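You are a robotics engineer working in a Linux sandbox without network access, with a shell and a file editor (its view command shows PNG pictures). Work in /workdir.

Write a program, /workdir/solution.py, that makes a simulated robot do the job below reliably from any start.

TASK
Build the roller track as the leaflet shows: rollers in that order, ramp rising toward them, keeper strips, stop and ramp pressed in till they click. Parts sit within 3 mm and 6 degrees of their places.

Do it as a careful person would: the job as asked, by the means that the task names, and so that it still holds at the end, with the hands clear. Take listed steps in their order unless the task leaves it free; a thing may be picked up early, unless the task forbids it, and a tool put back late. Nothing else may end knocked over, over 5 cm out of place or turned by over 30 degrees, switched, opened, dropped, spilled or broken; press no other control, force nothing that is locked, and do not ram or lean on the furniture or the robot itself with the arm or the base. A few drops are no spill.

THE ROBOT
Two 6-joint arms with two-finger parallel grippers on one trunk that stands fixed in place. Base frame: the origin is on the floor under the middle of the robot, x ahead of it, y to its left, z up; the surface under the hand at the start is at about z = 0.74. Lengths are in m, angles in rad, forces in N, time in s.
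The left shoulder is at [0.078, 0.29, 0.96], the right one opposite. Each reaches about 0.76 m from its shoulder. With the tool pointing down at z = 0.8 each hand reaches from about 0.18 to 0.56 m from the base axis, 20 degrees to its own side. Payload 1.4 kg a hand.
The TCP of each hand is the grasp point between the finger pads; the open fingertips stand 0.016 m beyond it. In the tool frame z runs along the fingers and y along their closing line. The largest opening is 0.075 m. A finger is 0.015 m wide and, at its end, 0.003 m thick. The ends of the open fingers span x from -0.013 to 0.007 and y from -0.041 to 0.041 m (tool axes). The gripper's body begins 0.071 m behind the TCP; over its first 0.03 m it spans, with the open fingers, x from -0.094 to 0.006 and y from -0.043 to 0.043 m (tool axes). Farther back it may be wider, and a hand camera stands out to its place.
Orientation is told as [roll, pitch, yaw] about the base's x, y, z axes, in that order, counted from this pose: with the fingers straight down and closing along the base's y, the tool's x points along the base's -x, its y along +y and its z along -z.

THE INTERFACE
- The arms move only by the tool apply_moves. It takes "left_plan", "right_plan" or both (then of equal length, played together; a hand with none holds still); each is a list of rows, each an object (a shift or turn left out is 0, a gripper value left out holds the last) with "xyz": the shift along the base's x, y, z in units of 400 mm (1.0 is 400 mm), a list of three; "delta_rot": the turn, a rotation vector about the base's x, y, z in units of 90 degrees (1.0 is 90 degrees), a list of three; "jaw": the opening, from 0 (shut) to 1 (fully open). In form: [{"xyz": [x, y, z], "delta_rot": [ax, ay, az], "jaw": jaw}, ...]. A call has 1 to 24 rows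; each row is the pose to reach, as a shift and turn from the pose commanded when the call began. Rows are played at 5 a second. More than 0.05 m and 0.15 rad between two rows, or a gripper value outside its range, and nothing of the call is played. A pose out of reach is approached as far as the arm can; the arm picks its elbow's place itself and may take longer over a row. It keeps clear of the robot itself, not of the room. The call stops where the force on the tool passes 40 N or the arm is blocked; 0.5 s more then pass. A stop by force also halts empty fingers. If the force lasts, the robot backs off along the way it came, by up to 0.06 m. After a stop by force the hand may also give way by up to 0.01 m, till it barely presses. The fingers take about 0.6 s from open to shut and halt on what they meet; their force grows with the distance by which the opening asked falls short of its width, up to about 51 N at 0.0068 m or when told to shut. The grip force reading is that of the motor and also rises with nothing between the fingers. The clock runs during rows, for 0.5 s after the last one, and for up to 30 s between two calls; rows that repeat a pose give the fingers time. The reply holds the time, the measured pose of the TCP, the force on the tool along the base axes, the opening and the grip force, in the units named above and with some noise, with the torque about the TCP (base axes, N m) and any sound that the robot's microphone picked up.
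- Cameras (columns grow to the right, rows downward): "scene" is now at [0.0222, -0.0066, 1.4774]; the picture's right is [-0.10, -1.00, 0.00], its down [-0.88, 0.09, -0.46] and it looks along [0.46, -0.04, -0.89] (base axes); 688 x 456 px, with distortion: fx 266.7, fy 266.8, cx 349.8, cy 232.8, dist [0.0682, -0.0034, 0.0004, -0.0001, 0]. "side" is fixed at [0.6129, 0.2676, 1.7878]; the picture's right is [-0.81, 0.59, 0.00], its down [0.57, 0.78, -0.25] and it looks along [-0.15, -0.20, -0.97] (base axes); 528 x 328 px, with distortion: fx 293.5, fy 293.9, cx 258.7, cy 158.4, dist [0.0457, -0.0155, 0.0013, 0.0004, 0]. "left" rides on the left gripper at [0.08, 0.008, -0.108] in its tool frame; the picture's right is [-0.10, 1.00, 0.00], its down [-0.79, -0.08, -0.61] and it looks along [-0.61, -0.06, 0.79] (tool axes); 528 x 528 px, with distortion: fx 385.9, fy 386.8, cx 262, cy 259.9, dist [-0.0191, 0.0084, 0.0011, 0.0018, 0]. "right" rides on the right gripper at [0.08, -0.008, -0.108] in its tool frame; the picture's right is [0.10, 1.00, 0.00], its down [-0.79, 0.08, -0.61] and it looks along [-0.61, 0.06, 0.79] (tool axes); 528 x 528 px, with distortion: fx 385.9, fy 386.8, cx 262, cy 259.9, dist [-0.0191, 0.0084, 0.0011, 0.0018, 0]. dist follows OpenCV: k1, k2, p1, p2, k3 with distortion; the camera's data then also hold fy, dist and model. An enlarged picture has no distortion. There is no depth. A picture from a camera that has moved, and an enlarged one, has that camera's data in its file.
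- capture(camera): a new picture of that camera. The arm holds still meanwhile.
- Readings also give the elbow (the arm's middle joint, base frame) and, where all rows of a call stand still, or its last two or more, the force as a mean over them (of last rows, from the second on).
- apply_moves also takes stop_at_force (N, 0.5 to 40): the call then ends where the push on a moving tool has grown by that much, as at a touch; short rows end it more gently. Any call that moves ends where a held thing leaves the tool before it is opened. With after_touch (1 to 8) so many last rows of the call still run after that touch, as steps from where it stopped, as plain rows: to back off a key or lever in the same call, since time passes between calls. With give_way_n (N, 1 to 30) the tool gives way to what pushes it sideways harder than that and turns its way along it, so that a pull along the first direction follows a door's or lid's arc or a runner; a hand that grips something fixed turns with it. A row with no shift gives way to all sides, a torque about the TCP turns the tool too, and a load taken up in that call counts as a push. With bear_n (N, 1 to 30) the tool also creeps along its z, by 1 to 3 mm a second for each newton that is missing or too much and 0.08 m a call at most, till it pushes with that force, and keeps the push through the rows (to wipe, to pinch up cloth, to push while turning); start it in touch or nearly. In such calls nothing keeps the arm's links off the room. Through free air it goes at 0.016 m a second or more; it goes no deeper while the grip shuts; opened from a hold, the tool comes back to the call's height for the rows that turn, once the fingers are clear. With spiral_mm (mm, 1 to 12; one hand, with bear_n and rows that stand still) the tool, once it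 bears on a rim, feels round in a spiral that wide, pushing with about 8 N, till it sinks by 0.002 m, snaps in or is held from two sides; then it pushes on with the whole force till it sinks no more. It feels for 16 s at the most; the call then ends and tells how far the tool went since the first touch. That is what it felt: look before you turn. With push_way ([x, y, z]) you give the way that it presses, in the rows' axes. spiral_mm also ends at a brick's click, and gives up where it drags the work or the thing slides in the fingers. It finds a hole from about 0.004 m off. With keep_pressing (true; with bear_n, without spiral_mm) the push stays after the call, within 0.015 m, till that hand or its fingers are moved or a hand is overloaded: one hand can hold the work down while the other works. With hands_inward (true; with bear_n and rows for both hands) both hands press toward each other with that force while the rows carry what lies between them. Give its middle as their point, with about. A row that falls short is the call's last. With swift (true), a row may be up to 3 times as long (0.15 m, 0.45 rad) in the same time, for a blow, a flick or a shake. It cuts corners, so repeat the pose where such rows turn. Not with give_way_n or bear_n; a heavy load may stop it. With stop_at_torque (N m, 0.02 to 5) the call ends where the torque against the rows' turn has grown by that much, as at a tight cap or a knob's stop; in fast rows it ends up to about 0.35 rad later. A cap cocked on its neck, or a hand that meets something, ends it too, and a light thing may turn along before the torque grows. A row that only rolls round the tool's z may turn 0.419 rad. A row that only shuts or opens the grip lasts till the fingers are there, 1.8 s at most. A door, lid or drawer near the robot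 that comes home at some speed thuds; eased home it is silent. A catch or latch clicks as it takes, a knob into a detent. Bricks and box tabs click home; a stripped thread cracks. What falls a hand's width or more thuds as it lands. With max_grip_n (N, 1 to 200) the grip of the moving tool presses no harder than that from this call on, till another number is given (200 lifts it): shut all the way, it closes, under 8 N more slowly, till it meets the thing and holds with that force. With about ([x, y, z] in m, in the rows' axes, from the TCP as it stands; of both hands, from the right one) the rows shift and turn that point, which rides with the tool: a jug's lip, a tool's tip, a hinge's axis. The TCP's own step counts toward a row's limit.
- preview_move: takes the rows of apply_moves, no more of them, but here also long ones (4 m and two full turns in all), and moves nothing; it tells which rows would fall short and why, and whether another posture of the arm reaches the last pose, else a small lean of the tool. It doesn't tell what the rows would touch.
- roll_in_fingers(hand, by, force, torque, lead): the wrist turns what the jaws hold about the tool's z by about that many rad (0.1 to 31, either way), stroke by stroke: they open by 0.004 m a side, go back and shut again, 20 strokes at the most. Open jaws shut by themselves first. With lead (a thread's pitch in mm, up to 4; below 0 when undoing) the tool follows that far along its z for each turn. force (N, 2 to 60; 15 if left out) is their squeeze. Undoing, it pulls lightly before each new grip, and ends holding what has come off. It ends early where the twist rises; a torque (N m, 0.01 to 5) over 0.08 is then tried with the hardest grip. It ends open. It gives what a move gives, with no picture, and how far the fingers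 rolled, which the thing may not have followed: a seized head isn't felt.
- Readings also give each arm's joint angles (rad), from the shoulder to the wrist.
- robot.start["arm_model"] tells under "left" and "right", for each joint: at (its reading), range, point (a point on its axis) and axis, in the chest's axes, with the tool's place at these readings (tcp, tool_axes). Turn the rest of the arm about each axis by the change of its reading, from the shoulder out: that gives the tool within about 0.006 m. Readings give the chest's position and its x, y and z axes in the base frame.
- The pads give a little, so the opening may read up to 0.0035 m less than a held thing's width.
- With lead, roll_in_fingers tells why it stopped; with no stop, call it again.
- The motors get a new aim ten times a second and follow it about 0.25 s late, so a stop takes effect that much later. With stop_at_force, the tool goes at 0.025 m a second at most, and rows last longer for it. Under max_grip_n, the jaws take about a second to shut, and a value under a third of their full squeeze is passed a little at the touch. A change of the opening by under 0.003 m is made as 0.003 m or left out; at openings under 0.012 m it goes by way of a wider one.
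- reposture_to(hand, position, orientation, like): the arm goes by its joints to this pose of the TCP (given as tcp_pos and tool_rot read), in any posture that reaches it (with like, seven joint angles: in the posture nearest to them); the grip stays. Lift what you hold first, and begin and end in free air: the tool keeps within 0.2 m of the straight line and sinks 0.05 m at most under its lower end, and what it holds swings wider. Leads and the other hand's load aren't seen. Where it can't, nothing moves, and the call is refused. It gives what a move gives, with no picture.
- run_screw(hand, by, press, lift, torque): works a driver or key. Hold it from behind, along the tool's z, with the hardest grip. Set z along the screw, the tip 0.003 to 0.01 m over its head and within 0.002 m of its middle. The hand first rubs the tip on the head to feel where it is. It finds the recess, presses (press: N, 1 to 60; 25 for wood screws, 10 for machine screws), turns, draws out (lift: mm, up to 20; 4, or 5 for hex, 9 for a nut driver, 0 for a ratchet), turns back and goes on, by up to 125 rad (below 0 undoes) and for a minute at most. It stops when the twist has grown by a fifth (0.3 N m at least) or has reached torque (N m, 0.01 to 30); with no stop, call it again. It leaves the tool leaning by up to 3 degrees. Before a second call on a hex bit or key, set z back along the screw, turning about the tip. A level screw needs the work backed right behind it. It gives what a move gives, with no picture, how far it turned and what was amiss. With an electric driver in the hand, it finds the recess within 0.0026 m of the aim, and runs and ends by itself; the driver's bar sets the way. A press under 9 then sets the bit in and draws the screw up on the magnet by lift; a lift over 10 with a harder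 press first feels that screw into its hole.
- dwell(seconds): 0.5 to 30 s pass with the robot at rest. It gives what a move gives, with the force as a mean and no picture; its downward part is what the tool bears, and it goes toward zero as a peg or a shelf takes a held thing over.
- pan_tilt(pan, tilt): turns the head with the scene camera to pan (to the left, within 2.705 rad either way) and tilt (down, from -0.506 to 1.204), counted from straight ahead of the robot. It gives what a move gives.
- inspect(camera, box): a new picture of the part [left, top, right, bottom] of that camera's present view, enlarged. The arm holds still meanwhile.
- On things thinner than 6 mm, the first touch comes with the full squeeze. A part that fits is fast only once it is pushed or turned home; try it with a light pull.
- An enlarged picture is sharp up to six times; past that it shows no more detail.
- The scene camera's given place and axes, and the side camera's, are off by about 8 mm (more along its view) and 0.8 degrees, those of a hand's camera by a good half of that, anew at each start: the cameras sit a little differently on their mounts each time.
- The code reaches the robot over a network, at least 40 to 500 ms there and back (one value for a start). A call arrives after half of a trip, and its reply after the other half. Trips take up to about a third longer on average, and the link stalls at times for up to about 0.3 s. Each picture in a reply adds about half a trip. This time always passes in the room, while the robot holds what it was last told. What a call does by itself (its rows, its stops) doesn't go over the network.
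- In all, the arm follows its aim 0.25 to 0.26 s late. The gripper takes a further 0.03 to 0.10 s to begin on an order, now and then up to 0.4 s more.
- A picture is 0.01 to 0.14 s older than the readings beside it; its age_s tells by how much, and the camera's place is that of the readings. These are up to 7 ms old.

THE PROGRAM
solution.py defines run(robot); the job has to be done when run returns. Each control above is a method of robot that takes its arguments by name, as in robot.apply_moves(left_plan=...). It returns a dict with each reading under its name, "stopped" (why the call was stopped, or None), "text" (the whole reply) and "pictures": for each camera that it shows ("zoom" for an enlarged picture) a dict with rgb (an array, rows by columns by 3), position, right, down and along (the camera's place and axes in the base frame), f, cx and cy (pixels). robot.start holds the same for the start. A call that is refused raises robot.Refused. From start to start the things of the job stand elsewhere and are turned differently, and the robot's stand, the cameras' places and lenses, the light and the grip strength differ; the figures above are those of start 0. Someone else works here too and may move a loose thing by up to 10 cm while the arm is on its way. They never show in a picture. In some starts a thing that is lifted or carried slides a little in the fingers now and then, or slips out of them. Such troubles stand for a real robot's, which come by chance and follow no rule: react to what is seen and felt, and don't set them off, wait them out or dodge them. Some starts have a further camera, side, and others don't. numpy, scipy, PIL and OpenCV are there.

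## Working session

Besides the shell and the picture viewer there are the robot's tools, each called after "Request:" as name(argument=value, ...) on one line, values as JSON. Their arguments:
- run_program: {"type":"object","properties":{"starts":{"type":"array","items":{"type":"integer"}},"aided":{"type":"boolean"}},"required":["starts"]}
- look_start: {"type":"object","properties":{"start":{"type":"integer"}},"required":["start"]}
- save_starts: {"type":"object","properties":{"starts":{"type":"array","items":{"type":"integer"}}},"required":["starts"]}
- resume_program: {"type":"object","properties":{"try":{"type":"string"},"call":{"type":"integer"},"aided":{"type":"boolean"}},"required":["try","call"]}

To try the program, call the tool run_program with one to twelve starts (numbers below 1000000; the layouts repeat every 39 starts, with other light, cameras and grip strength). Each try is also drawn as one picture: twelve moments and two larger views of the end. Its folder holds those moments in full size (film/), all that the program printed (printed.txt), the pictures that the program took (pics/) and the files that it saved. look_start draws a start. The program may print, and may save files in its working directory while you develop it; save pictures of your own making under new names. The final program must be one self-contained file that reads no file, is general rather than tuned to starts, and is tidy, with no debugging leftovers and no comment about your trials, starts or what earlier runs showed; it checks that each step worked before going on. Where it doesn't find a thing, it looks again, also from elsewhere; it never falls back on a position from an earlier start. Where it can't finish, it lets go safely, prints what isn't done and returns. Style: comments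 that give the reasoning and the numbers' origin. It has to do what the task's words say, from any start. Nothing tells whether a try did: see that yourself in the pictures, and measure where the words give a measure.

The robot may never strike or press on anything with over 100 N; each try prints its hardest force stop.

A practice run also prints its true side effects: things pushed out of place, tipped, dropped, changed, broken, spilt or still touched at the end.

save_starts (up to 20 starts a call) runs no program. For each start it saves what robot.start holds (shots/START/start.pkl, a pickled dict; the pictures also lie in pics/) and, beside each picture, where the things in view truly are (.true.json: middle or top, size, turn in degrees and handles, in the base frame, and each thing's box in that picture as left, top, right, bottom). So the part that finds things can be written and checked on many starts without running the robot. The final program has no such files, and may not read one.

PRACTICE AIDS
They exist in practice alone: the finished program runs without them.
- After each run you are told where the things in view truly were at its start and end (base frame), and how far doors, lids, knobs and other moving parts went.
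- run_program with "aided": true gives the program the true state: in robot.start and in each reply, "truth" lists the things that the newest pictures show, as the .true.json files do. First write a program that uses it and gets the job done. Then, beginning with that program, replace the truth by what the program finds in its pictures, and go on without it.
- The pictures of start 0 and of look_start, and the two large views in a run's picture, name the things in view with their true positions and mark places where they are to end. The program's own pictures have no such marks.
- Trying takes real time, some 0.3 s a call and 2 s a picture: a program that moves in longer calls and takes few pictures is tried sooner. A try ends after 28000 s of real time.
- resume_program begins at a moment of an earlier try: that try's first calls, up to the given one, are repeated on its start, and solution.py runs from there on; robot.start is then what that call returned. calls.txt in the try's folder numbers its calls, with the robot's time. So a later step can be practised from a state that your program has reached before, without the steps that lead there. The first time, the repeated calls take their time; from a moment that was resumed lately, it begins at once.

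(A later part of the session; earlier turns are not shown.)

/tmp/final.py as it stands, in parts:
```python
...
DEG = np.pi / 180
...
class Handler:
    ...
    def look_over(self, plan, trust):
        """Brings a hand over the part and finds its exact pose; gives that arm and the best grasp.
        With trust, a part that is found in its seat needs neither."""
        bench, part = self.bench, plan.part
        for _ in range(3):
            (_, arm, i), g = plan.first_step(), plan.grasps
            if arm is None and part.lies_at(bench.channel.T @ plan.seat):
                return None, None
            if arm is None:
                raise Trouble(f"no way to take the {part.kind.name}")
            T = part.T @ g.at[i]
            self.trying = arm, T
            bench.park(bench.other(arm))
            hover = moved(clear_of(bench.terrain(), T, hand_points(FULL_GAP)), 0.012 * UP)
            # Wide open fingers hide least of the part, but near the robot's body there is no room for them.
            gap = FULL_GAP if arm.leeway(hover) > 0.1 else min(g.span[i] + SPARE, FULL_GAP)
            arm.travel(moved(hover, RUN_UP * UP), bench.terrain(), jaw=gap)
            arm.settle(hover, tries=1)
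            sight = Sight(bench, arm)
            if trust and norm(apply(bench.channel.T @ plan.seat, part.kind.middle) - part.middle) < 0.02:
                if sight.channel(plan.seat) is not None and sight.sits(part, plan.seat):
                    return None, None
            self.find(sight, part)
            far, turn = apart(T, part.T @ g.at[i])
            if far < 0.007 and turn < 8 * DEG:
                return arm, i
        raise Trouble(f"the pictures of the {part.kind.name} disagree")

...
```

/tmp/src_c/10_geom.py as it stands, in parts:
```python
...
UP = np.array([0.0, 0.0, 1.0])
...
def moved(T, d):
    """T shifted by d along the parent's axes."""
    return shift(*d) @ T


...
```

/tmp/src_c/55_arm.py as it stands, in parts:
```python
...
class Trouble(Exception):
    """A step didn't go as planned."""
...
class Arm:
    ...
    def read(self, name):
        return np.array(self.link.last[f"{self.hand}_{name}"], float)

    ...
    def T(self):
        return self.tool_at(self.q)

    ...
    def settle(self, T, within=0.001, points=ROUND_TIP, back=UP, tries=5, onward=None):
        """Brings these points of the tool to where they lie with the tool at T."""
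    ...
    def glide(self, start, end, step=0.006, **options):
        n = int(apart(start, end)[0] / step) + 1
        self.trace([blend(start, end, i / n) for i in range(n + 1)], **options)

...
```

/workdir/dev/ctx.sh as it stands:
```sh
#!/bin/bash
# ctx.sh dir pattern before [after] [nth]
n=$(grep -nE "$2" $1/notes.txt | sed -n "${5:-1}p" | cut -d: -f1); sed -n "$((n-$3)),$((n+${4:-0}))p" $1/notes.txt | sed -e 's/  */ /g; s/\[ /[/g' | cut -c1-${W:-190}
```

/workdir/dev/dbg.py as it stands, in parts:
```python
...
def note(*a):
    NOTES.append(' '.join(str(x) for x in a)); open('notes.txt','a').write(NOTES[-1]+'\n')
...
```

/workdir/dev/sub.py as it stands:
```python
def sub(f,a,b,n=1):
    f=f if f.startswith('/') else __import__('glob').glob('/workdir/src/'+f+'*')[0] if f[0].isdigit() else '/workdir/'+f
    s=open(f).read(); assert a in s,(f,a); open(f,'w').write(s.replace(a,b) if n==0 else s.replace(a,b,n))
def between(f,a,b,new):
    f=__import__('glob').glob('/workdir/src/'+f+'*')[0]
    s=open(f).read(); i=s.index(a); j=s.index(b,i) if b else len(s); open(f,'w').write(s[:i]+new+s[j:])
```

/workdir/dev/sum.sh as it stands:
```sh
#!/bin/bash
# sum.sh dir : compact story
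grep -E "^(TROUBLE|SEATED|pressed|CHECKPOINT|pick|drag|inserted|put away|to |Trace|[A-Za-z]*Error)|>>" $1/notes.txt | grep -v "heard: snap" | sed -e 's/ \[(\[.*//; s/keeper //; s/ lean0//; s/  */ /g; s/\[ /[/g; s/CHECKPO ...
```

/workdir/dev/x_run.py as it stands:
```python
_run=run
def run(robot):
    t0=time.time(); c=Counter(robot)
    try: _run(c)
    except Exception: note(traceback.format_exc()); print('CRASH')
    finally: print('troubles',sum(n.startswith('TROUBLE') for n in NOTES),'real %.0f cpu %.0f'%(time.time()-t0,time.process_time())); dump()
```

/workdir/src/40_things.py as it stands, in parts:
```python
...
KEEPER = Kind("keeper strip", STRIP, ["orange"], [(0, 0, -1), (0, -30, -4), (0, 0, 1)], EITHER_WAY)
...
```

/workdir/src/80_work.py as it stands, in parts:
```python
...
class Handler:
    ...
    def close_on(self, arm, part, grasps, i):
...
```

```bash
cd /workdir; cat > /tmp/e.py <<'E'
exec(open('/workdir/dev/sub.py').read())
between('80',"        # A lying strip's edges are 4 and 5 mm high","        self.close_on(arm, part, g, i)\n        arm.nudge",'''        aim, flat = T, part.kind is KEEPER and abs(part.T[2, 2]) < 0.5
        for _ in range(3):
            arm.settle(start)
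            arm.glide(start, aim)
            if flat or (arm.T - T)[2, 3] > (-0.0015 if part.kind.round else -0.0022):
                break
            note(" deep", np.round((arm.T - T)[:3, 3] * 1e3, 1))
            aim = moved(aim, 0.8 * (T - arm.T)[:3, 3])  # a joint that turns back on the way may overshoot
        # A lying strip's edges are 4 and 5 mm high; only a touch gets the fingertips surely that low.
        # It comes in steps, since near the shoulder each millimetre makes 3 N.
        for _ in range(2 * flat):
            if arm.read("ft_force")[2] < 12:
                aim, before = moved(aim, -0.004 * UP), aim
                arm.glide(before, aim)
        note(" down", np.round((arm.T - T)[:3, 3] * 1e3, 1), arm.read("ft_force"), "open %.0f" % (gap * 1e3))
        if (arm.T - T)[2, 3] > (0.008 if flat else 0.0055):
            raise Trouble(f"the fingers met something beside the {part.kind.name}")
''')
E
python3 /tmp/e.py; sed -n 68,102p src/80_work.py; dev/build.sh dev/dbg.py dev/x_run.py
```

```text
        raise Trouble(f"the pictures of the {part.kind.name} disagree")

    def pick(self, arm, part, g, i):
        # Where there is room the fingers open wider, since one that comes down on a part's edge tips it.
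        T, rest, part.seen_near = part.T @ g.at[i], self.bench.terrain(part), 0.0
        gaps = np.minimum(g.span[i] + SPARE + np.arange(0, 0.013, 0.004), FULL_GAP)
        rooms = np.minimum(rest.room(apply(T, finger_points(gaps))).min(1), 4)  # four MARGINS are 3 mm
        leeways = np.minimum(arm.leeway(np.array([T] * len(gaps)), gaps), 0.06)
        gap = gaps[np.logical_and.accumulate((rooms >= rooms[0]) & (leeways >= leeways[0]))].max()
        if g is GRASPS[ROLLER]:  # the fingertips must shut over the walls on which it rests
            T = moved(T, np.clip(rest.shortfall(apply(T, finger_points(g.width[i]))) - MM, 0, 0.003) * UP)
        start = clear_of(self.bench.terrain(), T, hand_points(gap))
        arm.fingers(gap)
        aim, flat = T, part.kind is KEEPER and abs(part.T[2, 2]) < 0.5
        for _ in range(3):
            arm.settle(start)
            arm.glide(start, aim)
            if flat or (arm.T - T)[2, 3] > (-0.0015 if part.kind.round else -0.0022):
                break
            note(" deep", np.round((arm.T - T)[:3, 3] * 1e3, 1))
            aim = moved(aim, 0.8 * (T - arm.T)[:3, 3])  # a joint that turns back on the way may overshoot
        # A lying strip's edges are 4 and 5 mm high; only a touch gets the fingertips surely that low.
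        # It comes in steps, since near the shoulder each millimetre makes 3 N.
        for _ in range(2 * flat):
            if arm.read("ft_force")[2] < 12:
                aim, before = moved(aim, -0.004 * UP), aim
                arm.glide(before, aim)
        note(" down", np.round((arm.T - T)[:3, 3] * 1e3, 1), arm.read("ft_force"), "open %.0f" % (gap * 1e3))
        if (arm.T - T)[2, 3] > (0.008 if flat else 0.0055):
            raise Trouble(f"the fingers met something beside the {part.kind.name}")
        self.close_on(arm, part, g, i)
        arm.nudge(0.05 * UP, 6)
        self.check_hold(arm)

    def drag(self, plan):
```

Request:
run_program(starts=[3032,3033,3034,3035,3036,3037,3038,3039,3040,3041], aided=true)

```text
start 3032: the program ran to its end; ended at 1550 s after 848 calls; force stops 0; side effects: none; picture: runs/058_start3032/film.png
truly, at the start (base frame, m): track channel middle [0.492, -0.151, 0.756], turned -83.0 degrees; plain roller middle [0.406, 0.235, 0.763], turned 0.0 degrees; brake roller middle [0.472, -0.435, 0.763], turned 0.0 degrees; plain roller middle [0.537, 0.235, 0.763], turned 0.0 degrees; plain roller middle [0.604, 0.235, 0.763], turned 0.0 degrees; brake roller middle [0.603, -0.435, 0.763], turned 0.0 degrees; plain roller middle [0.537, -0.435, 0.763], turned 0.0 degrees; plain roller middle [0.405, -0.435, 0.763], turned 0.0 degrees; entry roller middle [0.471, 0.235, 0.763], turned 0.0 degrees; keeper strip middle [0.309, 0.126, 0.745], turned -100.0 degrees; keeper strip middle [0.539, 0.183, 0.747], turned -176.0 degrees; keeper strip middle [0.59, -0.235, 0.763], turned -90.0 degrees; keeper strip middle [0.638, -0.235, 0.763], turned -90.0 degrees; carton stop middle [0.33, -0.292, 0.751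], turned 177.0 degrees; entry ramp middle [0.598, -0.097, 0.755], turned -176.0 degrees
truly, at the end (base frame, m): track channel middle [0.492, -0.151, 0.756], turned -83.0 degrees; plain roller middle [0.508, -0.28, 0.765], turned -83.0 degrees; brake roller middle [0.495, -0.176, 0.765], turned -83.0 degrees; plain roller middle [0.469, 0.029, 0.765], turned -83.0 degrees; plain roller middle [0.481, -0.074, 0.765], turned -82.0 degrees; brake roller middle [0.475, -0.022, 0.765], turned 97.0 degrees; plain roller middle [0.501, -0.228, 0.765], turned -83.0 degrees; plain roller middle [0.488, -0.125, 0.765], turned -83.0 degrees; entry roller middle [0.514, -0.331, 0.765], turned -82.0 degrees; keeper strip middle [0.451, -0.051, 0.762], turned 97.0 degrees; keeper strip middle [0.506, -0.044, 0.762], turned 97.0 degrees; keeper strip middle [0.477, -0.257, 0.762], turned 97.0 degrees; keeper strip middle [0.533, -0.25, 0.762], turned -83.0 degrees; carton stop middle [0.463, 0.073, 0.778], turned -83.0 degrees; entry ramp middle [0.52, -0.371, 0.764], turned -83.0 degrees
Setback: stopped in row 6 (left hand): the held thing left the tool; the commanded pose is now the measured one
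Setback: the stop is not where it was
The roller track is built.
troubles 2 real 1340 cpu 214

start 3033: the program ran to its end; ended at 1455 s after 786 calls; force stops 0; side effects: none; picture: runs/058_start3033/film.png
truly, at the start (base frame, m): track channel middle [0.433, -0.003, 0.756], turned -92.0 degrees; plain roller middle [0.356, 0.335, 0.763], turned 0.0 degrees; brake roller middle [0.422, -0.335, 0.763], turned 0.0 degrees; plain roller middle [0.487, 0.335, 0.763], turned 0.0 degrees; plain roller middle [0.554, 0.335, 0.763], turned 0.0 degrees; brake roller middle [0.553, -0.335, 0.763], turned 0.0 degrees; plain roller middle [0.487, -0.335, 0.763], turned 0.0 degrees; plain roller middle [0.355, -0.335, 0.763], turned 0.0 degrees; entry roller middle [0.421, 0.335, 0.763], turned 0.0 degrees; keeper strip middle [0.541, 0.135, 0.763], turned -90.0 degrees; keeper strip middle [0.678, -0.05, 0.745], turned -93.0 degrees; keeper strip middle [0.548, -0.101, 0.763], turned -110.0 degrees; keeper strip middle [0.565, -0.447, 0.745], turned 156.0 degrees; carton stop middle [0.653, -0.225, 0.751], turned 169.0 degrees; entry ramp middle [0.305, 0.031, 0.755], turned 72.0 degrees
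truly, at the end (base frame, m): track channel middle [0.433, -0.003, 0.756], turned -92.0 degrees; plain roller middle [0.438, 0.179, 0.765], turned -92.0 degrees; brake roller middle [0.432, -0.028, 0.765], turned 88.0 degrees; plain roller middle [0.433, 0.023, 0.765], turned -92.0 degrees; plain roller middle [0.435, 0.075, 0.765], turned -92.0 degrees; brake roller middle [0.436, 0.127, 0.765], turned 88.0 degrees; plain roller middle [0.429, -0.132, 0.765], turned 88.0 degrees; plain roller middle [0.431, -0.08, 0.765], turned 88.0 degrees; entry roller middle [0.427, -0.184, 0.765], turned -91.0 degrees; keeper strip middle [0.408, 0.102, 0.762], turned 88.0 degrees; keeper strip middle [0.402, -0.106, 0.762], turned 88.0 degrees; keeper strip middle [0.458, -0.107, 0.762], turned -92.0 degrees; keeper strip middle [0.464, 0.1, 0.762], turned 88.0 degrees; carton stop middle [0.44, 0.222, 0.778], turned -92.0 degrees; entry ramp middle [0.426, -0.225, 0.764], turned -92.0 degrees
The roller track is built.
troubles 0 real 1156 cpu 132

start 3034: the program ran to its end; ended at 1539 s after 821 calls; force stops 0; side effects: none; picture: runs/058_start3034/film.png
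truly, at the start (base frame, m): track channel middle [0.395, -0.122, 0.756], turned -89.0 degrees; plain roller middle [0.306, 0.235, 0.763], turned 0.0 degrees; brake roller middle [0.372, -0.435, 0.763], turned 0.0 degrees; plain roller middle [0.437, 0.235, 0.763], turned 0.0 degrees; plain roller middle [0.504, 0.235, 0.763], turned 0.0 degrees; brake roller middle [0.503, -0.435, 0.763], turned 0.0 degrees; plain roller middle [0.437, -0.435, 0.763], turned 0.0 degrees; plain roller middle [0.305, -0.435, 0.763], turned 0.0 degrees; entry roller middle [0.371, 0.235, 0.763], turned 0.0 degrees; keeper strip middle [0.461, -0.111, 0.759], turned -87.0 degrees; keeper strip middle [0.525, 0.073, 0.763], turned -89.0 degrees; keeper strip middle [0.279, -0.262, 0.745], turned -69.0 degrees; keeper strip middle [0.575, -0.339, 0.747], turned 93.0 degrees; carton stop middle [0.619, -0.113, 0.751], turned -28.0 degrees; entry ramp middle [0.249, 0.008, 0.755], turned 132.0 degrees
truly, at the end (base frame, m): track channel middle [0.395, -0.122, 0.756], turned -89.0 degrees; plain roller middle [0.394, -0.096, 0.765], turned -88.0 degrees; brake roller middle [0.393, 0.009, 0.765], turned 91.0 degrees; plain roller middle [0.394, -0.044, 0.765], turned -89.0 degrees; plain roller middle [0.392, 0.06, 0.765], turned -89.0 degrees; brake roller middle [0.395, -0.147, 0.765], turned 91.0 degrees; plain roller middle [0.397, -0.251, 0.765], turned -90.0 degrees; plain roller middle [0.396, -0.2, 0.765], turned 91.0 degrees; entry roller middle [0.397, -0.303, 0.765], turned -89.0 degrees; keeper strip middle [0.424, -0.225, 0.762], turned 91.0 degrees; keeper strip middle [0.421, -0.017, 0.762], turned -89.0 degrees; keeper strip middle [0.365, -0.018, 0.762], turned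 91.0 degrees; keeper strip middle [0.368, -0.226, 0.762], turned 91.0 degrees; carton stop middle [0.392, 0.103, 0.778], turned -90.0 degrees; entry ramp middle [0.398, -0.344, 0.764], turned -89.0 degrees
Setback: the pictures of the keeper strip disagree
Setback: stopped in row 1 (right hand): the held thing left the tool; the commanded pose is now the measured one
The roller track is built.
troubles 2 real 1241 cpu 159

start 3035: the program ran to its end; ended at 1722 s after 941 calls; force stops 0; side effects: none; picture: runs/058_start3035/film.png
truly, at the start (base frame, m): track channel middle [0.465, -0.082, 0.756], turned -95.0 degrees; plain roller middle [0.406, 0.235, 0.763], turned 0.0 degrees; brake roller middle [0.472, -0.435, 0.763], turned 0.0 degrees; plain roller middle [0.537, 0.235, 0.763], turned 0.0 degrees; plain roller middle [0.604, 0.235, 0.763], turned 0.0 degrees; brake roller middle [0.603, -0.435, 0.763], turned 0.0 degrees; plain roller middle [0.537, -0.435, 0.763], turned 0.0 degrees; plain roller middle [0.405, -0.435, 0.763], turned 0.0 degrees; entry roller middle [0.471, 0.235, 0.763], turned 0.0 degrees; keeper strip middle [0.557, -0.012, 0.747], turned -88.0 degrees; keeper strip middle [0.709, 0.12, 0.745], turned -98.0 degrees; keeper strip middle [0.628, -0.26, 0.763], turned 69.0 degrees; keeper strip middle [0.717, -0.225, 0.745], turned 79.0 degrees; carton stop middle [0.346, 0.012, 0.751], turned 20.0 degrees; entry ramp middle [0.35, 0.326, 0.755], turned 159.0 degrees
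truly, at the end (base frame, m): track channel middle [0.465, -0.082, 0.756], turned -95.0 degrees; plain roller middle [0.48, 0.099, 0.765], turned -95.0 degrees; brake roller middle [0.463, -0.107, 0.765], turned 85.0 degrees; plain roller middle [0.454, -0.212, 0.765], turned -95.0 degrees; plain roller middle [0.471, -0.004, 0.765], turned -94.0 degrees; brake roller middle [0.475, 0.048, 0.765], turned 85.0 degrees; plain roller middle [0.459, -0.16, 0.765], turned 86.0 degrees; plain roller middle [0.467, -0.055, 0.765], turned 85.0 degrees; entry roller middle [0.45, -0.263, 0.765], turned -95.0 degrees; keeper strip middle [0.446, 0.024, 0.762], turned 85.0 degrees; keeper strip middle [0.485, -0.187, 0.762], turned -95.0 degrees; keeper strip middle [0.429, -0.183, 0.762], turned 85.0 degrees; keeper strip middle [0.502, 0.02, 0.762], turned 85.0 degrees; carton stop middle [0.483, 0.143, 0.778], turned -95.0 degrees; entry ramp middle [0.447, -0.303, 0.764], turned -94.0 degrees
Setback: the white roller is not in its seat
The roller track is built.
troubles 1 real 1393 cpu 189

start 3036: the program ran to its end; ended at 1622 s after 896 calls; force stops 0; side effects: none; picture: runs/058_start3036/film.png
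truly, at the start (base frame, m): track channel middle [0.372, -0.066, 0.756], turned -91.0 degrees; plain roller middle [0.306, 0.285, 0.763], turned 0.0 degrees; brake roller middle [0.372, -0.385, 0.763], turned 0.0 degrees; plain roller middle [0.437, 0.285, 0.763], turned 0.0 degrees; plain roller middle [0.504, 0.285, 0.763], turned 0.0 degrees; brake roller middle [0.503, -0.385, 0.763], turned 0.0 degrees; plain roller middle [0.437, -0.385, 0.763], turned 0.0 degrees; plain roller middle [0.305, -0.385, 0.763], turned 0.0 degrees; entry roller middle [0.371, 0.285, 0.763], turned 0.0 degrees; keeper strip middle [0.643, 0.081, 0.745], turned -89.0 degrees; keeper strip middle [0.46, 0.034, 0.747], turned -94.0 degrees; keeper strip middle [0.536, -0.207, 0.749], turned -9.0 degrees; keeper strip middle [0.239, -0.105, 0.745], turned -94.0 degrees; carton stop middle [0.367, -0.491, 0.751], turned -165.0 degrees; entry ramp middle [0.24, 0.37, 0.755], turned 158.0 degrees
truly, at the end (base frame, m): track channel middle [0.371, -0.066, 0.756], turned -91.0 degrees; plain roller middle [0.374, 0.115, 0.765], turned -91.0 degrees; brake roller middle [0.373, 0.064, 0.765], turned 89.0 degrees; plain roller middle [0.372, 0.012, 0.765], turned -91.0 degrees; plain roller middle [0.372, -0.041, 0.765], turned -91.0 degrees; brake roller middle [0.371, -0.092, 0.765], turned 89.0 degrees; plain roller middle [0.37, -0.144, 0.765], turned 89.0 degrees; plain roller middle [0.369, -0.197, 0.765], turned 89.0 degrees; entry roller middle [0.369, -0.248, 0.765], turned -91.0 degrees; keeper strip middle [0.401, 0.037, 0.762], turned 89.0 degrees; keeper strip middle [0.342, -0.17, 0.762], turned -91.0 degrees; keeper strip middle [0.345, 0.038, 0.762], turned 89.0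 degrees; keeper strip middle [0.398, -0.171, 0.762], turned -91.0 degrees; carton stop middle [0.375, 0.159, 0.778], turned -91.0 degrees; entry ramp middle [0.368, -0.288, 0.764], turned -91.0 degrees
The roller track is built.
troubles 0 real 1334 cpu 158

start 3037: the program ran to its end; ended at 2782 s after 1265 calls; force stops 0; side effects: none; picture: runs/058_start3037/film.png
truly, at the start (base frame, m): track channel middle [0.516, -0.056, 0.756], turned -89.0 degrees; plain roller middle [0.406, 0.285, 0.763], turned 0.0 degrees; brake roller middle [0.472, -0.385, 0.763], turned 0.0 degrees; plain roller middle [0.537, 0.285, 0.763], turned 0.0 degrees; plain roller middle [0.604, 0.285, 0.763], turned 0.0 degrees; brake roller middle [0.603, -0.385, 0.763], turned 0.0 degrees; plain roller middle [0.537, -0.385, 0.763], turned 0.0 degrees; plain roller middle [0.405, -0.385, 0.763], turned 0.0 degrees; entry roller middle [0.471, 0.285, 0.763], turned 0.0 degrees; keeper strip middle [0.375, 0.083, 0.745], turned -37.0 degrees; keeper strip middle [0.691, 0.073, 0.745], turned 86.0 degrees; keeper strip middle [0.719, -0.215, 0.745], turned -82.0 degrees; keeper strip middle [0.503, -0.518, 0.745], turned -150.0 degrees; carton stop middle [0.396, -0.259, 0.751], turned 12.0 degrees; entry ramp middle [0.396, -0.093, 0.755], turned 162.0 degrees
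truly, at the end (base frame, m): track channel middle [0.515, -0.056, 0.756], turned -89.0 degrees; plain roller middle [0.513, 0.126, 0.765], turned -89.0 degrees; brake roller middle [0.515, -0.082, 0.765], turned 91.0 degrees; plain roller middle [0.514, -0.031, 0.765], turned -89.0 degrees; plain roller middle [0.514, 0.022, 0.765], turned -89.0 degrees; brake roller middle [0.513, 0.074, 0.765], turned -90.0 degrees; plain roller middle [0.517, -0.186, 0.765], turned -89.0 degrees; plain roller middle [0.516, -0.134, 0.765], turned 91.0 degrees; entry roller middle [0.517, -0.238, 0.765], turned -90.0 degrees; keeper strip middle [0.488, -0.16, 0.762], turned -89.0 degrees; keeper strip middle [0.542, 0.048, 0.762], turned 91.0 degrees; keeper strip middle [0.544, -0.16, 0.762], turned -89.0 degrees; keeper strip middle [0.486, 0.047, 0.762], turned -89.0 degrees; carton stop middle [0.513, 0.169, 0.778], turned -90.0 degrees; entry ramp middle [0.518, -0.278, 0.764], turned -89.0 degrees
Setback: no way within reach
The roller track is built.
troubles 1 real 1893 cpu 283

start 3038: the program ran to its end; ended at 1709 s after 814 calls; force stops 0; side effects: none; picture: runs/058_start3038/film.png
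truly, at the start (base frame, m): track channel middle [0.438, -0.11, 0.756], turned -98.0 degrees; plain roller middle [0.356, 0.185, 0.763], turned 0.0 degrees; brake roller middle [0.422, -0.485, 0.763], turned 0.0 degrees; plain roller middle [0.487, 0.185, 0.763], turned 0.0 degrees; plain roller middle [0.554, 0.185, 0.763], turned 0.0 degrees; brake roller middle [0.553, -0.485, 0.763], turned 0.0 degrees; plain roller middle [0.487, -0.485, 0.763], turned 0.0 degrees; plain roller middle [0.355, -0.485, 0.763], turned 0.0 degrees; entry roller middle [0.421, 0.185, 0.763], turned 0.0 degrees; keeper strip middle [0.541, -0.015, 0.763], turned -90.0 degrees; keeper strip middle [0.667, 0.1, 0.745], turned -93.0 degrees; keeper strip middle [0.303, -0.141, 0.745], turned 98.0 degrees; keeper strip middle [0.629, -0.333, 0.747], turned 94.0 degrees; carton stop middle [0.629, -0.149, 0.751], turned -179.0 degrees; entry ramp middle [0.298, 0.062, 0.755], turned 25.0 degrees
truly, at the end (base frame, m): track channel middle [0.437, -0.109, 0.756], turned -98.0 degrees; plain roller middle [0.441, -0.083, 0.765], turned -97.0 degrees; brake roller middle [0.434, -0.135, 0.765], turned 82.0 degrees; plain roller middle [0.461, 0.071, 0.765], turned -98.0 degrees; plain roller middle [0.447, -0.032, 0.765], turned -98.0 degrees; brake roller middle [0.454, 0.019, 0.765], turned 82.0 degrees; plain roller middle [0.427, -0.186, 0.765], turned 83.0 degrees; plain roller middle [0.42, -0.238, 0.765], turned -98.0 degrees; entry roller middle [0.413, -0.29, 0.765], turned -97.0 degrees; keeper strip middle [0.452, -0.216, 0.762], turned 82.0 degrees; keeper strip middle [0.423, -0.003, 0.762], turned 82.0 degrees; keeper strip middle [0.479, -0.01, 0.762], turned 82.0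 degrees; keeper strip middle [0.396, -0.209, 0.762], turned 82.0 degrees; carton stop middle [0.467, 0.114, 0.778], turned -98.0 degrees; entry ramp middle [0.408, -0.329, 0.764], turned -98.0 degrees
The roller track is built.
troubles 0 real 1234 cpu 138

start 3039: the program ran to its end; ended at 1734 s after 969 calls; force stops 0; side effects: none; picture: runs/058_start3039/film.png
truly, at the start (base frame, m): track channel middle [0.494, -0.15, 0.756], turned -90.0 degrees; plain roller middle [0.406, 0.185, 0.763], turned 0.0 degrees; brake roller middle [0.472, -0.485, 0.763], turned 0.0 degrees; plain roller middle [0.537, 0.185, 0.763], turned 0.0 degrees; plain roller middle [0.604, 0.185, 0.763], turned 0.0 degrees; brake roller middle [0.603, -0.485, 0.763], turned 0.0 degrees; plain roller middle [0.537, -0.485, 0.763], turned 0.0 degrees; plain roller middle [0.405, -0.485, 0.763], turned 0.0 degrees; entry roller middle [0.471, 0.185, 0.763], turned 0.0 degrees; keeper strip middle [0.488, 0.126, 0.745], turned 180.0 degrees; keeper strip middle [0.649, -0.002, 0.749], turned -173.0 degrees; keeper strip middle [0.735, -0.189, 0.745], turned -86.0 degrees; keeper strip middle [0.366, -0.28, 0.745], turned 72.0 degrees; carton stop middle [0.374, -0.575, 0.751], turned 59.0 degrees; entry ramp middle [0.421, 0.308, 0.755], turned 36.0 degrees
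truly, at the end (base frame, m): track channel middle [0.494, -0.15, 0.756], turned -90.0 degrees; plain roller middle [0.493, 0.032, 0.765], turned -89.0 degrees; brake roller middle [0.494, -0.176, 0.765], turned -90.0 degrees; plain roller middle [0.493, -0.228, 0.765], turned -90.0 degrees; plain roller middle [0.493, -0.072, 0.765], turned -90.0 degrees; brake roller middle [0.493, -0.02, 0.765], turned 90.0 degrees; plain roller middle [0.494, -0.28, 0.765], turned -90.0 degrees; plain roller middle [0.493, -0.124, 0.765], turned 90.0 degrees; entry roller middle [0.494, -0.332, 0.765], turned -90.0 degrees; keeper strip middle [0.466, -0.254, 0.762], turned -90.0 degrees; keeper strip middle [0.522, -0.046, 0.762], turned 90.0 degrees; keeper strip middle [0.522, -0.254, 0.762], turned -90.0 degrees; keeper strip middle [0.466, -0.046, 0.762], turned 90.0 degrees; carton stop middle [0.493, 0.075, 0.778], turned -90.0 degrees; entry ramp middle [0.494, -0.372, 0.764], turned -90.0 degrees
The roller track is built.
troubles 0 real 1356 cpu 171

start 3040: the program ran to its end; ended at 1644 s after 802 calls; force stops 0; side effects: none; picture: runs/058_start3040/film.png
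truly, at the start (base frame, m): track channel middle [0.365, 0.041, 0.756], turned -91.0 degrees; plain roller middle [0.256, 0.335, 0.763], turned 0.0 degrees; brake roller middle [0.322, -0.335, 0.763], turned 0.0 degrees; plain roller middle [0.387, 0.335, 0.763], turned 0.0 degrees; plain roller middle [0.454, 0.335, 0.763], turned 0.0 degrees; brake roller middle [0.453, -0.335, 0.763], turned 0.0 degrees; plain roller middle [0.387, -0.335, 0.763], turned 0.0 degrees; plain roller middle [0.255, -0.335, 0.763], turned 0.0 degrees; entry roller middle [0.321, 0.335, 0.763], turned 0.0 degrees; keeper strip middle [0.253, 0.084, 0.745], turned -111.0 degrees; keeper strip middle [0.532, 0.276, 0.747], turned 85.0 degrees; keeper strip middle [0.404, -0.286, 0.747], turned 0.0 degrees; keeper strip middle [0.488, -0.135, 0.763], turned -90.0 degrees; carton stop middle [0.4, -0.43, 0.751], turned 146.0 degrees; entry ramp middle [0.278, 0.249, 0.755], turned 51.0 degrees; leaflet middle [0.72, 0.228, 0.873], turned -83.0 degrees
truly, at the end (base frame, m): track channel middle [0.364, 0.041, 0.756], turned -92.0 degrees; plain roller middle [0.369, 0.224, 0.765], turned -92.0 degrees; brake roller middle [0.364, 0.016, 0.765], turned 88.0 degrees; plain roller middle [0.365, 0.067, 0.765], turned -91.0 degrees; plain roller middle [0.366, 0.119, 0.765], turned -92.0 degrees; brake roller middle [0.367, 0.171, 0.765], turned 88.0 degrees; plain roller middle [0.361, -0.089, 0.765], turned 89.0 degrees; plain roller middle [0.362, -0.037, 0.765], turned 88.0 degrees; entry roller middle [0.359, -0.14, 0.765], turned -92.0 degrees; keeper strip middle [0.395, 0.144, 0.762], turned -92.0 degrees; keeper strip middle [0.334, -0.062, 0.762], turned -92.0 degrees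; keeper strip middle [0.339, 0.146, 0.762], turned 89.0 degrees; keeper strip middle [0.39, -0.063, 0.762], turned -92.0 degrees; carton stop middle [0.37, 0.266, 0.778], turned -91.0 degrees; entry ramp middle [0.358, -0.181, 0.764], turned -91.0 degrees
Setback: stopped in row 3 (left hand): the held thing left the tool; the commanded pose is now the measured one
The roller track is built.
troubles 1 real 1254 cpu 158

start 3041: the program ran to its end; ended at 1682 s after 902 calls; force stops 0; side effects: none; picture: runs/058_start3041/film.png
truly, at the start (base frame, m): track channel middle [0.401, -0.156, 0.756], turned -99.0 degrees; plain roller middle [0.356, 0.185, 0.763], turned 0.0 degrees; brake roller middle [0.422, -0.485, 0.763], turned 0.0 degrees; plain roller middle [0.487, 0.185, 0.763], turned 0.0 degrees; plain roller middle [0.554, 0.185, 0.763], turned 0.0 degrees; brake roller middle [0.553, -0.485, 0.763], turned 0.0 degrees; plain roller middle [0.487, -0.485, 0.763], turned 0.0 degrees; plain roller middle [0.355, -0.485, 0.763], turned 0.0 degrees; entry roller middle [0.421, 0.185, 0.763], turned 0.0 degrees; keeper strip middle [0.463, 0.267, 0.745], turned 172.0 degrees; keeper strip middle [0.619, 0.101, 0.745], turned -9.0 degrees; keeper strip middle [0.646, -0.393, 0.745], turned 88.0 degrees; keeper strip middle [0.588, -0.285, 0.763], turned -90.0 degrees; carton stop middle [0.666, -0.169, 0.751], turned -176.0 degrees; entry ramp middle [0.659, -0.012, 0.755], turned 119.0 degrees
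truly, at the end (base frame, m): track channel middle [0.401, -0.156, 0.756], turned -99.0 degrees; plain roller middle [0.429, 0.024, 0.765], turned -99.0 degrees; brake roller middle [0.397, -0.182, 0.765], turned 81.0 degrees; plain roller middle [0.405, -0.13, 0.765], turned -99.0 degrees; plain roller middle [0.413, -0.079, 0.765], turned -98.0 degrees; brake roller middle [0.421, -0.027, 0.765], turned 81.0 degrees; plain roller middle [0.389, -0.232, 0.765], turned -99.0 degrees; plain roller middle [0.381, -0.284, 0.765], turned -99.0 degrees; entry roller middle [0.373, -0.335, 0.765], turned -99.0 degrees; keeper strip middle [0.445, -0.057, 0.762], turned 81.0 degrees; keeper strip middle [0.389, -0.049, 0.762], turned 81.0 degrees; keeper strip middle [0.357, -0.254, 0.762], turned 81.0 degrees; keeper strip middle [0.413, -0.262, 0.762], turned -99.0 degrees; carton stop middle [0.435, 0.067, 0.778], turned 81.0 degrees; entry ramp middle [0.367, -0.375, 0.764], turned -99.0 degrees
Setback: the ramp is not where it was
The roller track is built.
troubles 1 real 1338 cpu 198
```

```bash
cd /workdir; python3 dev/final.py dev/old/clean_d.py; dev/sum.sh runs/058_start3037 120 | sed -n '/CP step1/,/CP step2/p'; echo; W=170 dev/ctx.sh runs/058_start3035 "is not in its seat" 14 10 | grep -v "review\|again"; echo;  W=170 dev/ctx.sh runs/058_start3034 "disagree" 12 8 | grep -v "review\|again"
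```

```text
UNUSED _
UNUSED local next_stop arm
3185 lines; 0 over 120, longest 120
CP step1 call 434 t 935.6
pick strip left cost 7.3 [0.388 0.08 0.745] w38 tip[0 -3 19] dir[0. -1. 0.]
to right w13 tip[-52 0 30] dir[0. 0. -1.]
inserted 1 0
SEATED strip t 1065
pressed True 0.9
pick strip right cost 7.9 [0.52 -0.521 0.746] w38 tip[20 -1 19] dir[-0.26 -0.97 0. ]
to left w13 tip[-52 0 30] dir[0. 0. -1.]
inserted 1 0
SEATED strip t 1216
pressed True 0.4
drag strip left [0.685 -0.008 0.76 ] [0.67 -0.33 -0.67] [0.038 0.092 0. ]
drag strip right [0.745 -0.299 0.762] [0.64 0. -0.77] [-0.049 0.049 0. ]
drag strip right [0.702 -0.111 0.761] [0.62 0.18 -0.77] [0.038 -0.092 0. ]
drag strip right [0.704 -0.12 0.76 ] [0.72 0.2 -0.67] [0.049 -0.049 0. ]
drag strip right [0.712 -0.298 0.762] [0.64 0. -0.77] [-0.027 -0.065 0. ]
drag strip right [0.71 -0.166 0.761] [0.63 0.13 -0.77] [0.027 -0.065 0. ]
drag strip right [0.698 -0.342 0.763] [0.5 -0.03 -0.87] [-0.017 -0.042 0. ]
pick strip right cost 24.6 [0.694 -0.299 0.746] w8 tip[20 3 34] dir[-0.26 -0.88 -0.41]
to left w13 tip[-52 0 30] dir[0.5 -0. -0.87]
to right w13 tip[52 0 30] dir[-0.5 0. -0.87]
inserted 1 0
SEATED strip t 1817
pressed True -0.0
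drag strip left [0.731 0.236 0.761] [0.64 -0.06 -0.77] [-0.065 0.027 0. ]
drag strip left [0.722 0.243 0.761] [0.64 -0.05 -0.77] [-0.065 -0.027 0. ]
drag strip left [0.714 0.239 0.763] [0.61 0.22 -0.77] [-0.042 -0.017 0. ]
drag strip left [0.712 0.236 0.761] [0.64 -0.06 -0.77] [-0.049 0.049 0. ]
drag strip left [0.705 0.114 0.761] [0.62 -0.18 -0.77] [0.027 0.065 0. ]
drag strip left [0.717 0.341 0.763] [0.56 0.31 -0.77] [-0.07 -0. 0. ]
drag strip left [0.704 0.343 0.762] [0.5 0.03 -0.87] [-0.065 0.027 0. ]
drag strip left [0.676 0.359 0.763] [0.5 0.05 -0.87] [-0.049 0.049 0. ]
pick strip left cost 16.7 [0.666 0.329 0.745] w38 tip[20 2 19] dir[-0.26 -0.96 0.07]
to right w13 tip[-52 0 32] dir[0.34 -0. -0.94]
TROUBLE no way within reach
to right w13 tip[-52 0 32] dir[0.34 -0. -0.94]
inserted 1 0
SEATED strip t 2434
pressed True 0.3
CP step2 call 1133 t 2496.8

next goal cost 2.5 [0.475 -0.048 0.765]
 settle left 1 [-0.1 0.6 -0.3] 0.16
 held 0.78 gap 38.9 [-0.1 -0.1 0.2 0. 0. 0. ]
 #43 held call 249
 channel 0.75 [2.3 -0.5 0.5 0. -0.1 0.1]
 sink 8 [-0.4 -0.6 7.3] [0.2 0. 0.2]
 sink 1 [-0.1 -0.4 6.7] [0.6 -0.3 3.7]
 sink -5 [0.6 0.1 1.4] [1.4 0.4 5.9]
inserted 1 0
 channel 0.70 [0.2 0.6 1. 0.1 -0.1 0. ]
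 sits white roller [0.31] [0.8 -1.2 2.1 1.4 -0. 0.2]
 #44 sits call 256
 loose white roller [0.43 0.59] 0.59 [-0.4 -5. -3.2] [0. 1.4 4.6] up 85.0
 #45 loose call 256
TROUBLE the white roller is not in its seat
 #46 view call 269
pick white roller right cost 0.6 [0.474 -0.049 0.77 ] w40 tip[0 0 10] dir[0. 0. -1.] lean0
 settle right 0 [1. 1. -0.] 0.20
 loose white roller [0.51 0.73] 0.73 [0.3 4.7 3.6] [0.6 1.3 -4.5] up 89.7
 #47 loose call 274
 settle right 0 [-0.5 -0.1 -1.1] 0.18
 deep [-1.3 0.4 -1.8]
 settle right 2 [-0.4 -0.5 -1.7] 0.23

pick keeper strip right cost 7.6 [0.279 -0.262 0.745] w38 tip[0 -3 19] dir[0. -1. 0.] lean0
 settle right 0 [1.7 -0.3 0.9] 0.69
 loose keeper strip [0.92 0.57 0.93 0.95] 0.95 [-0.7 0.1 -0. ] [-1.2 6.2 -2.9] up 7.6
 #72 loose call 456
pick keeper strip right cost 8.0 [0.277 -0.256 0.742] w38 tip[40 -2 19] dir[-0.26 -0.96 -0.1 ] lean0
 settle right 0 [2.1 -0.8 0.6] 0.20
 loose keeper strip [0.95 0.96 0.96] 0.96 [0.3 -0.1 -0. ] [2.7 -7.2 1.4] up 7.5
 #73 loose call 461
pick keeper strip right cost 7.8 [0.28 -0.263 0.744] w38 tip[0 -1 19] dir[0. -1. 0.] lean0
 settle right 0 [2.2 -0.2 0.3] 0.53
 loose keeper strip [0.93 0.95 0.96] 0.96 [-0.3 -0.1 0. ] [-3.1 7.6 -2. ] up 7.5
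 #74 loose call 466
TROUBLE the pictures of the keeper strip disagree
 #75 view call 479
pick keeper strip right cost 9.7 [0.572 -0.344 0.747] w38 tip[-20 -3 19] dir[0. -1. 0.] lean0
 settle right 0 [0.1 -0.7 -1.6] 0.24
 loose keeper strip [0.87 0.63 0.91 0.94] 0.94 [-0.3 -7.5 -0.4] [1.4 2.4 1. ] up 7.4
 #76 loose call 484
 settle right 0 [-0.1 -0.7 0.8] 0.11
```

```bash
cd /workdir; cat > /tmp/e.py <<'E'
exec(open('/workdir/dev/sub.py').read())
sub('80','''        bench, part = self.bench, plan.part
        for _ in range(3):
            (_, arm, i), g''','''        bench, part = self.bench, plan.part
        # If it lies farther off than this, the grasp is chosen anew. Views from two postures can differ by 8 mm.
        for leeway in (0.007, 0.009, 0.012):
            (_, arm, i), g''')
sub('80','if far < 0.007 and turn < 8 * DEG:','if far < leeway and turn < 8 * DEG:')
E
python3 /tmp/e.py; python3 dev/final.py; cp solution.py dev/old/clean_e.py; grep -nE "note\(|keep\(|LOG|checkpoint|truth|open\(|pickle" solution.py; head -40 solution.py; python3 -c "print([s%39 for s in (4001,4005,4009,4013,4018,4024,4026,4028,4029,4040)])"
```

```text
UNUSED _
UNUSED local next_stop arm
3186 lines; 0 over 120, longest 120
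274:                if len(faces) == 2 and (keep is None or keep(V[i], V[j])):
1372:# What may be off between readings and truth, as standard deviations: the shoulder's place and
"""Builds the roller track: rollers, keeper strips, stop and ramp, in the leaflet's order.

Every thing on the bench has a shape here, and is found by fitting that shape's edges to a picture.
1. Survey. With the arms aside, the scene camera finds channel, racks, holders and parts.
2. Calibration. The arms' readings are off by far more than the fits allow, so each hand looks at the
   fixtures from a dozen poses, and a model of its arm is fitted to that.
3. Work, a stage at a time. A plan takes a part to its seat straight, by way of the mat or of the other
   hand, or first drags it within reach. The hand's camera checks before each grasp, after it, over the
   seat and after letting go. Strips, stop and ramp are then pressed till they are heard to click.
4. After any trouble the hands get clear, the bench is surveyed anew, and the work goes on from there.

Lengths are in m and angles in rad, unless MM or DEG or a comment says otherwise. Poses are 4 x 4 matrices.
Scores run from 0 to 1; a right fit mostly has over 0.6, and a wrong one under 0.3. Costs only rank choices.
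"""
from contextlib import suppress
from functools import cache, cached_property
from itertools import product

import cv2
import numpy as np
from scipy.ndimage import distance_transform_edt
from scipy.optimize import linear_sum_assignment
from scipy.spatial import ConvexHull
from scipy.spatial.transform import Rotation

MM = 1e-3
DEG = np.pi / 180
HANDS = ("left", "right")
SIDE = {"left": 1, "right": -1}
TABLE = 0.74
UP = np.array([0.0, 0.0, 1.0])
DOWN = np.diag([-1.0, 1.0, -1.0])  # tool axes at roll = pitch = yaw = 0


# ---------------------------------------------------------------- rigid motions

def rot(v):
    return cv2.Rodrigues(np.asarray(v, float))[0]


[23, 27, 31, 35, 1, 7, 9, 11, 12, 23]
```

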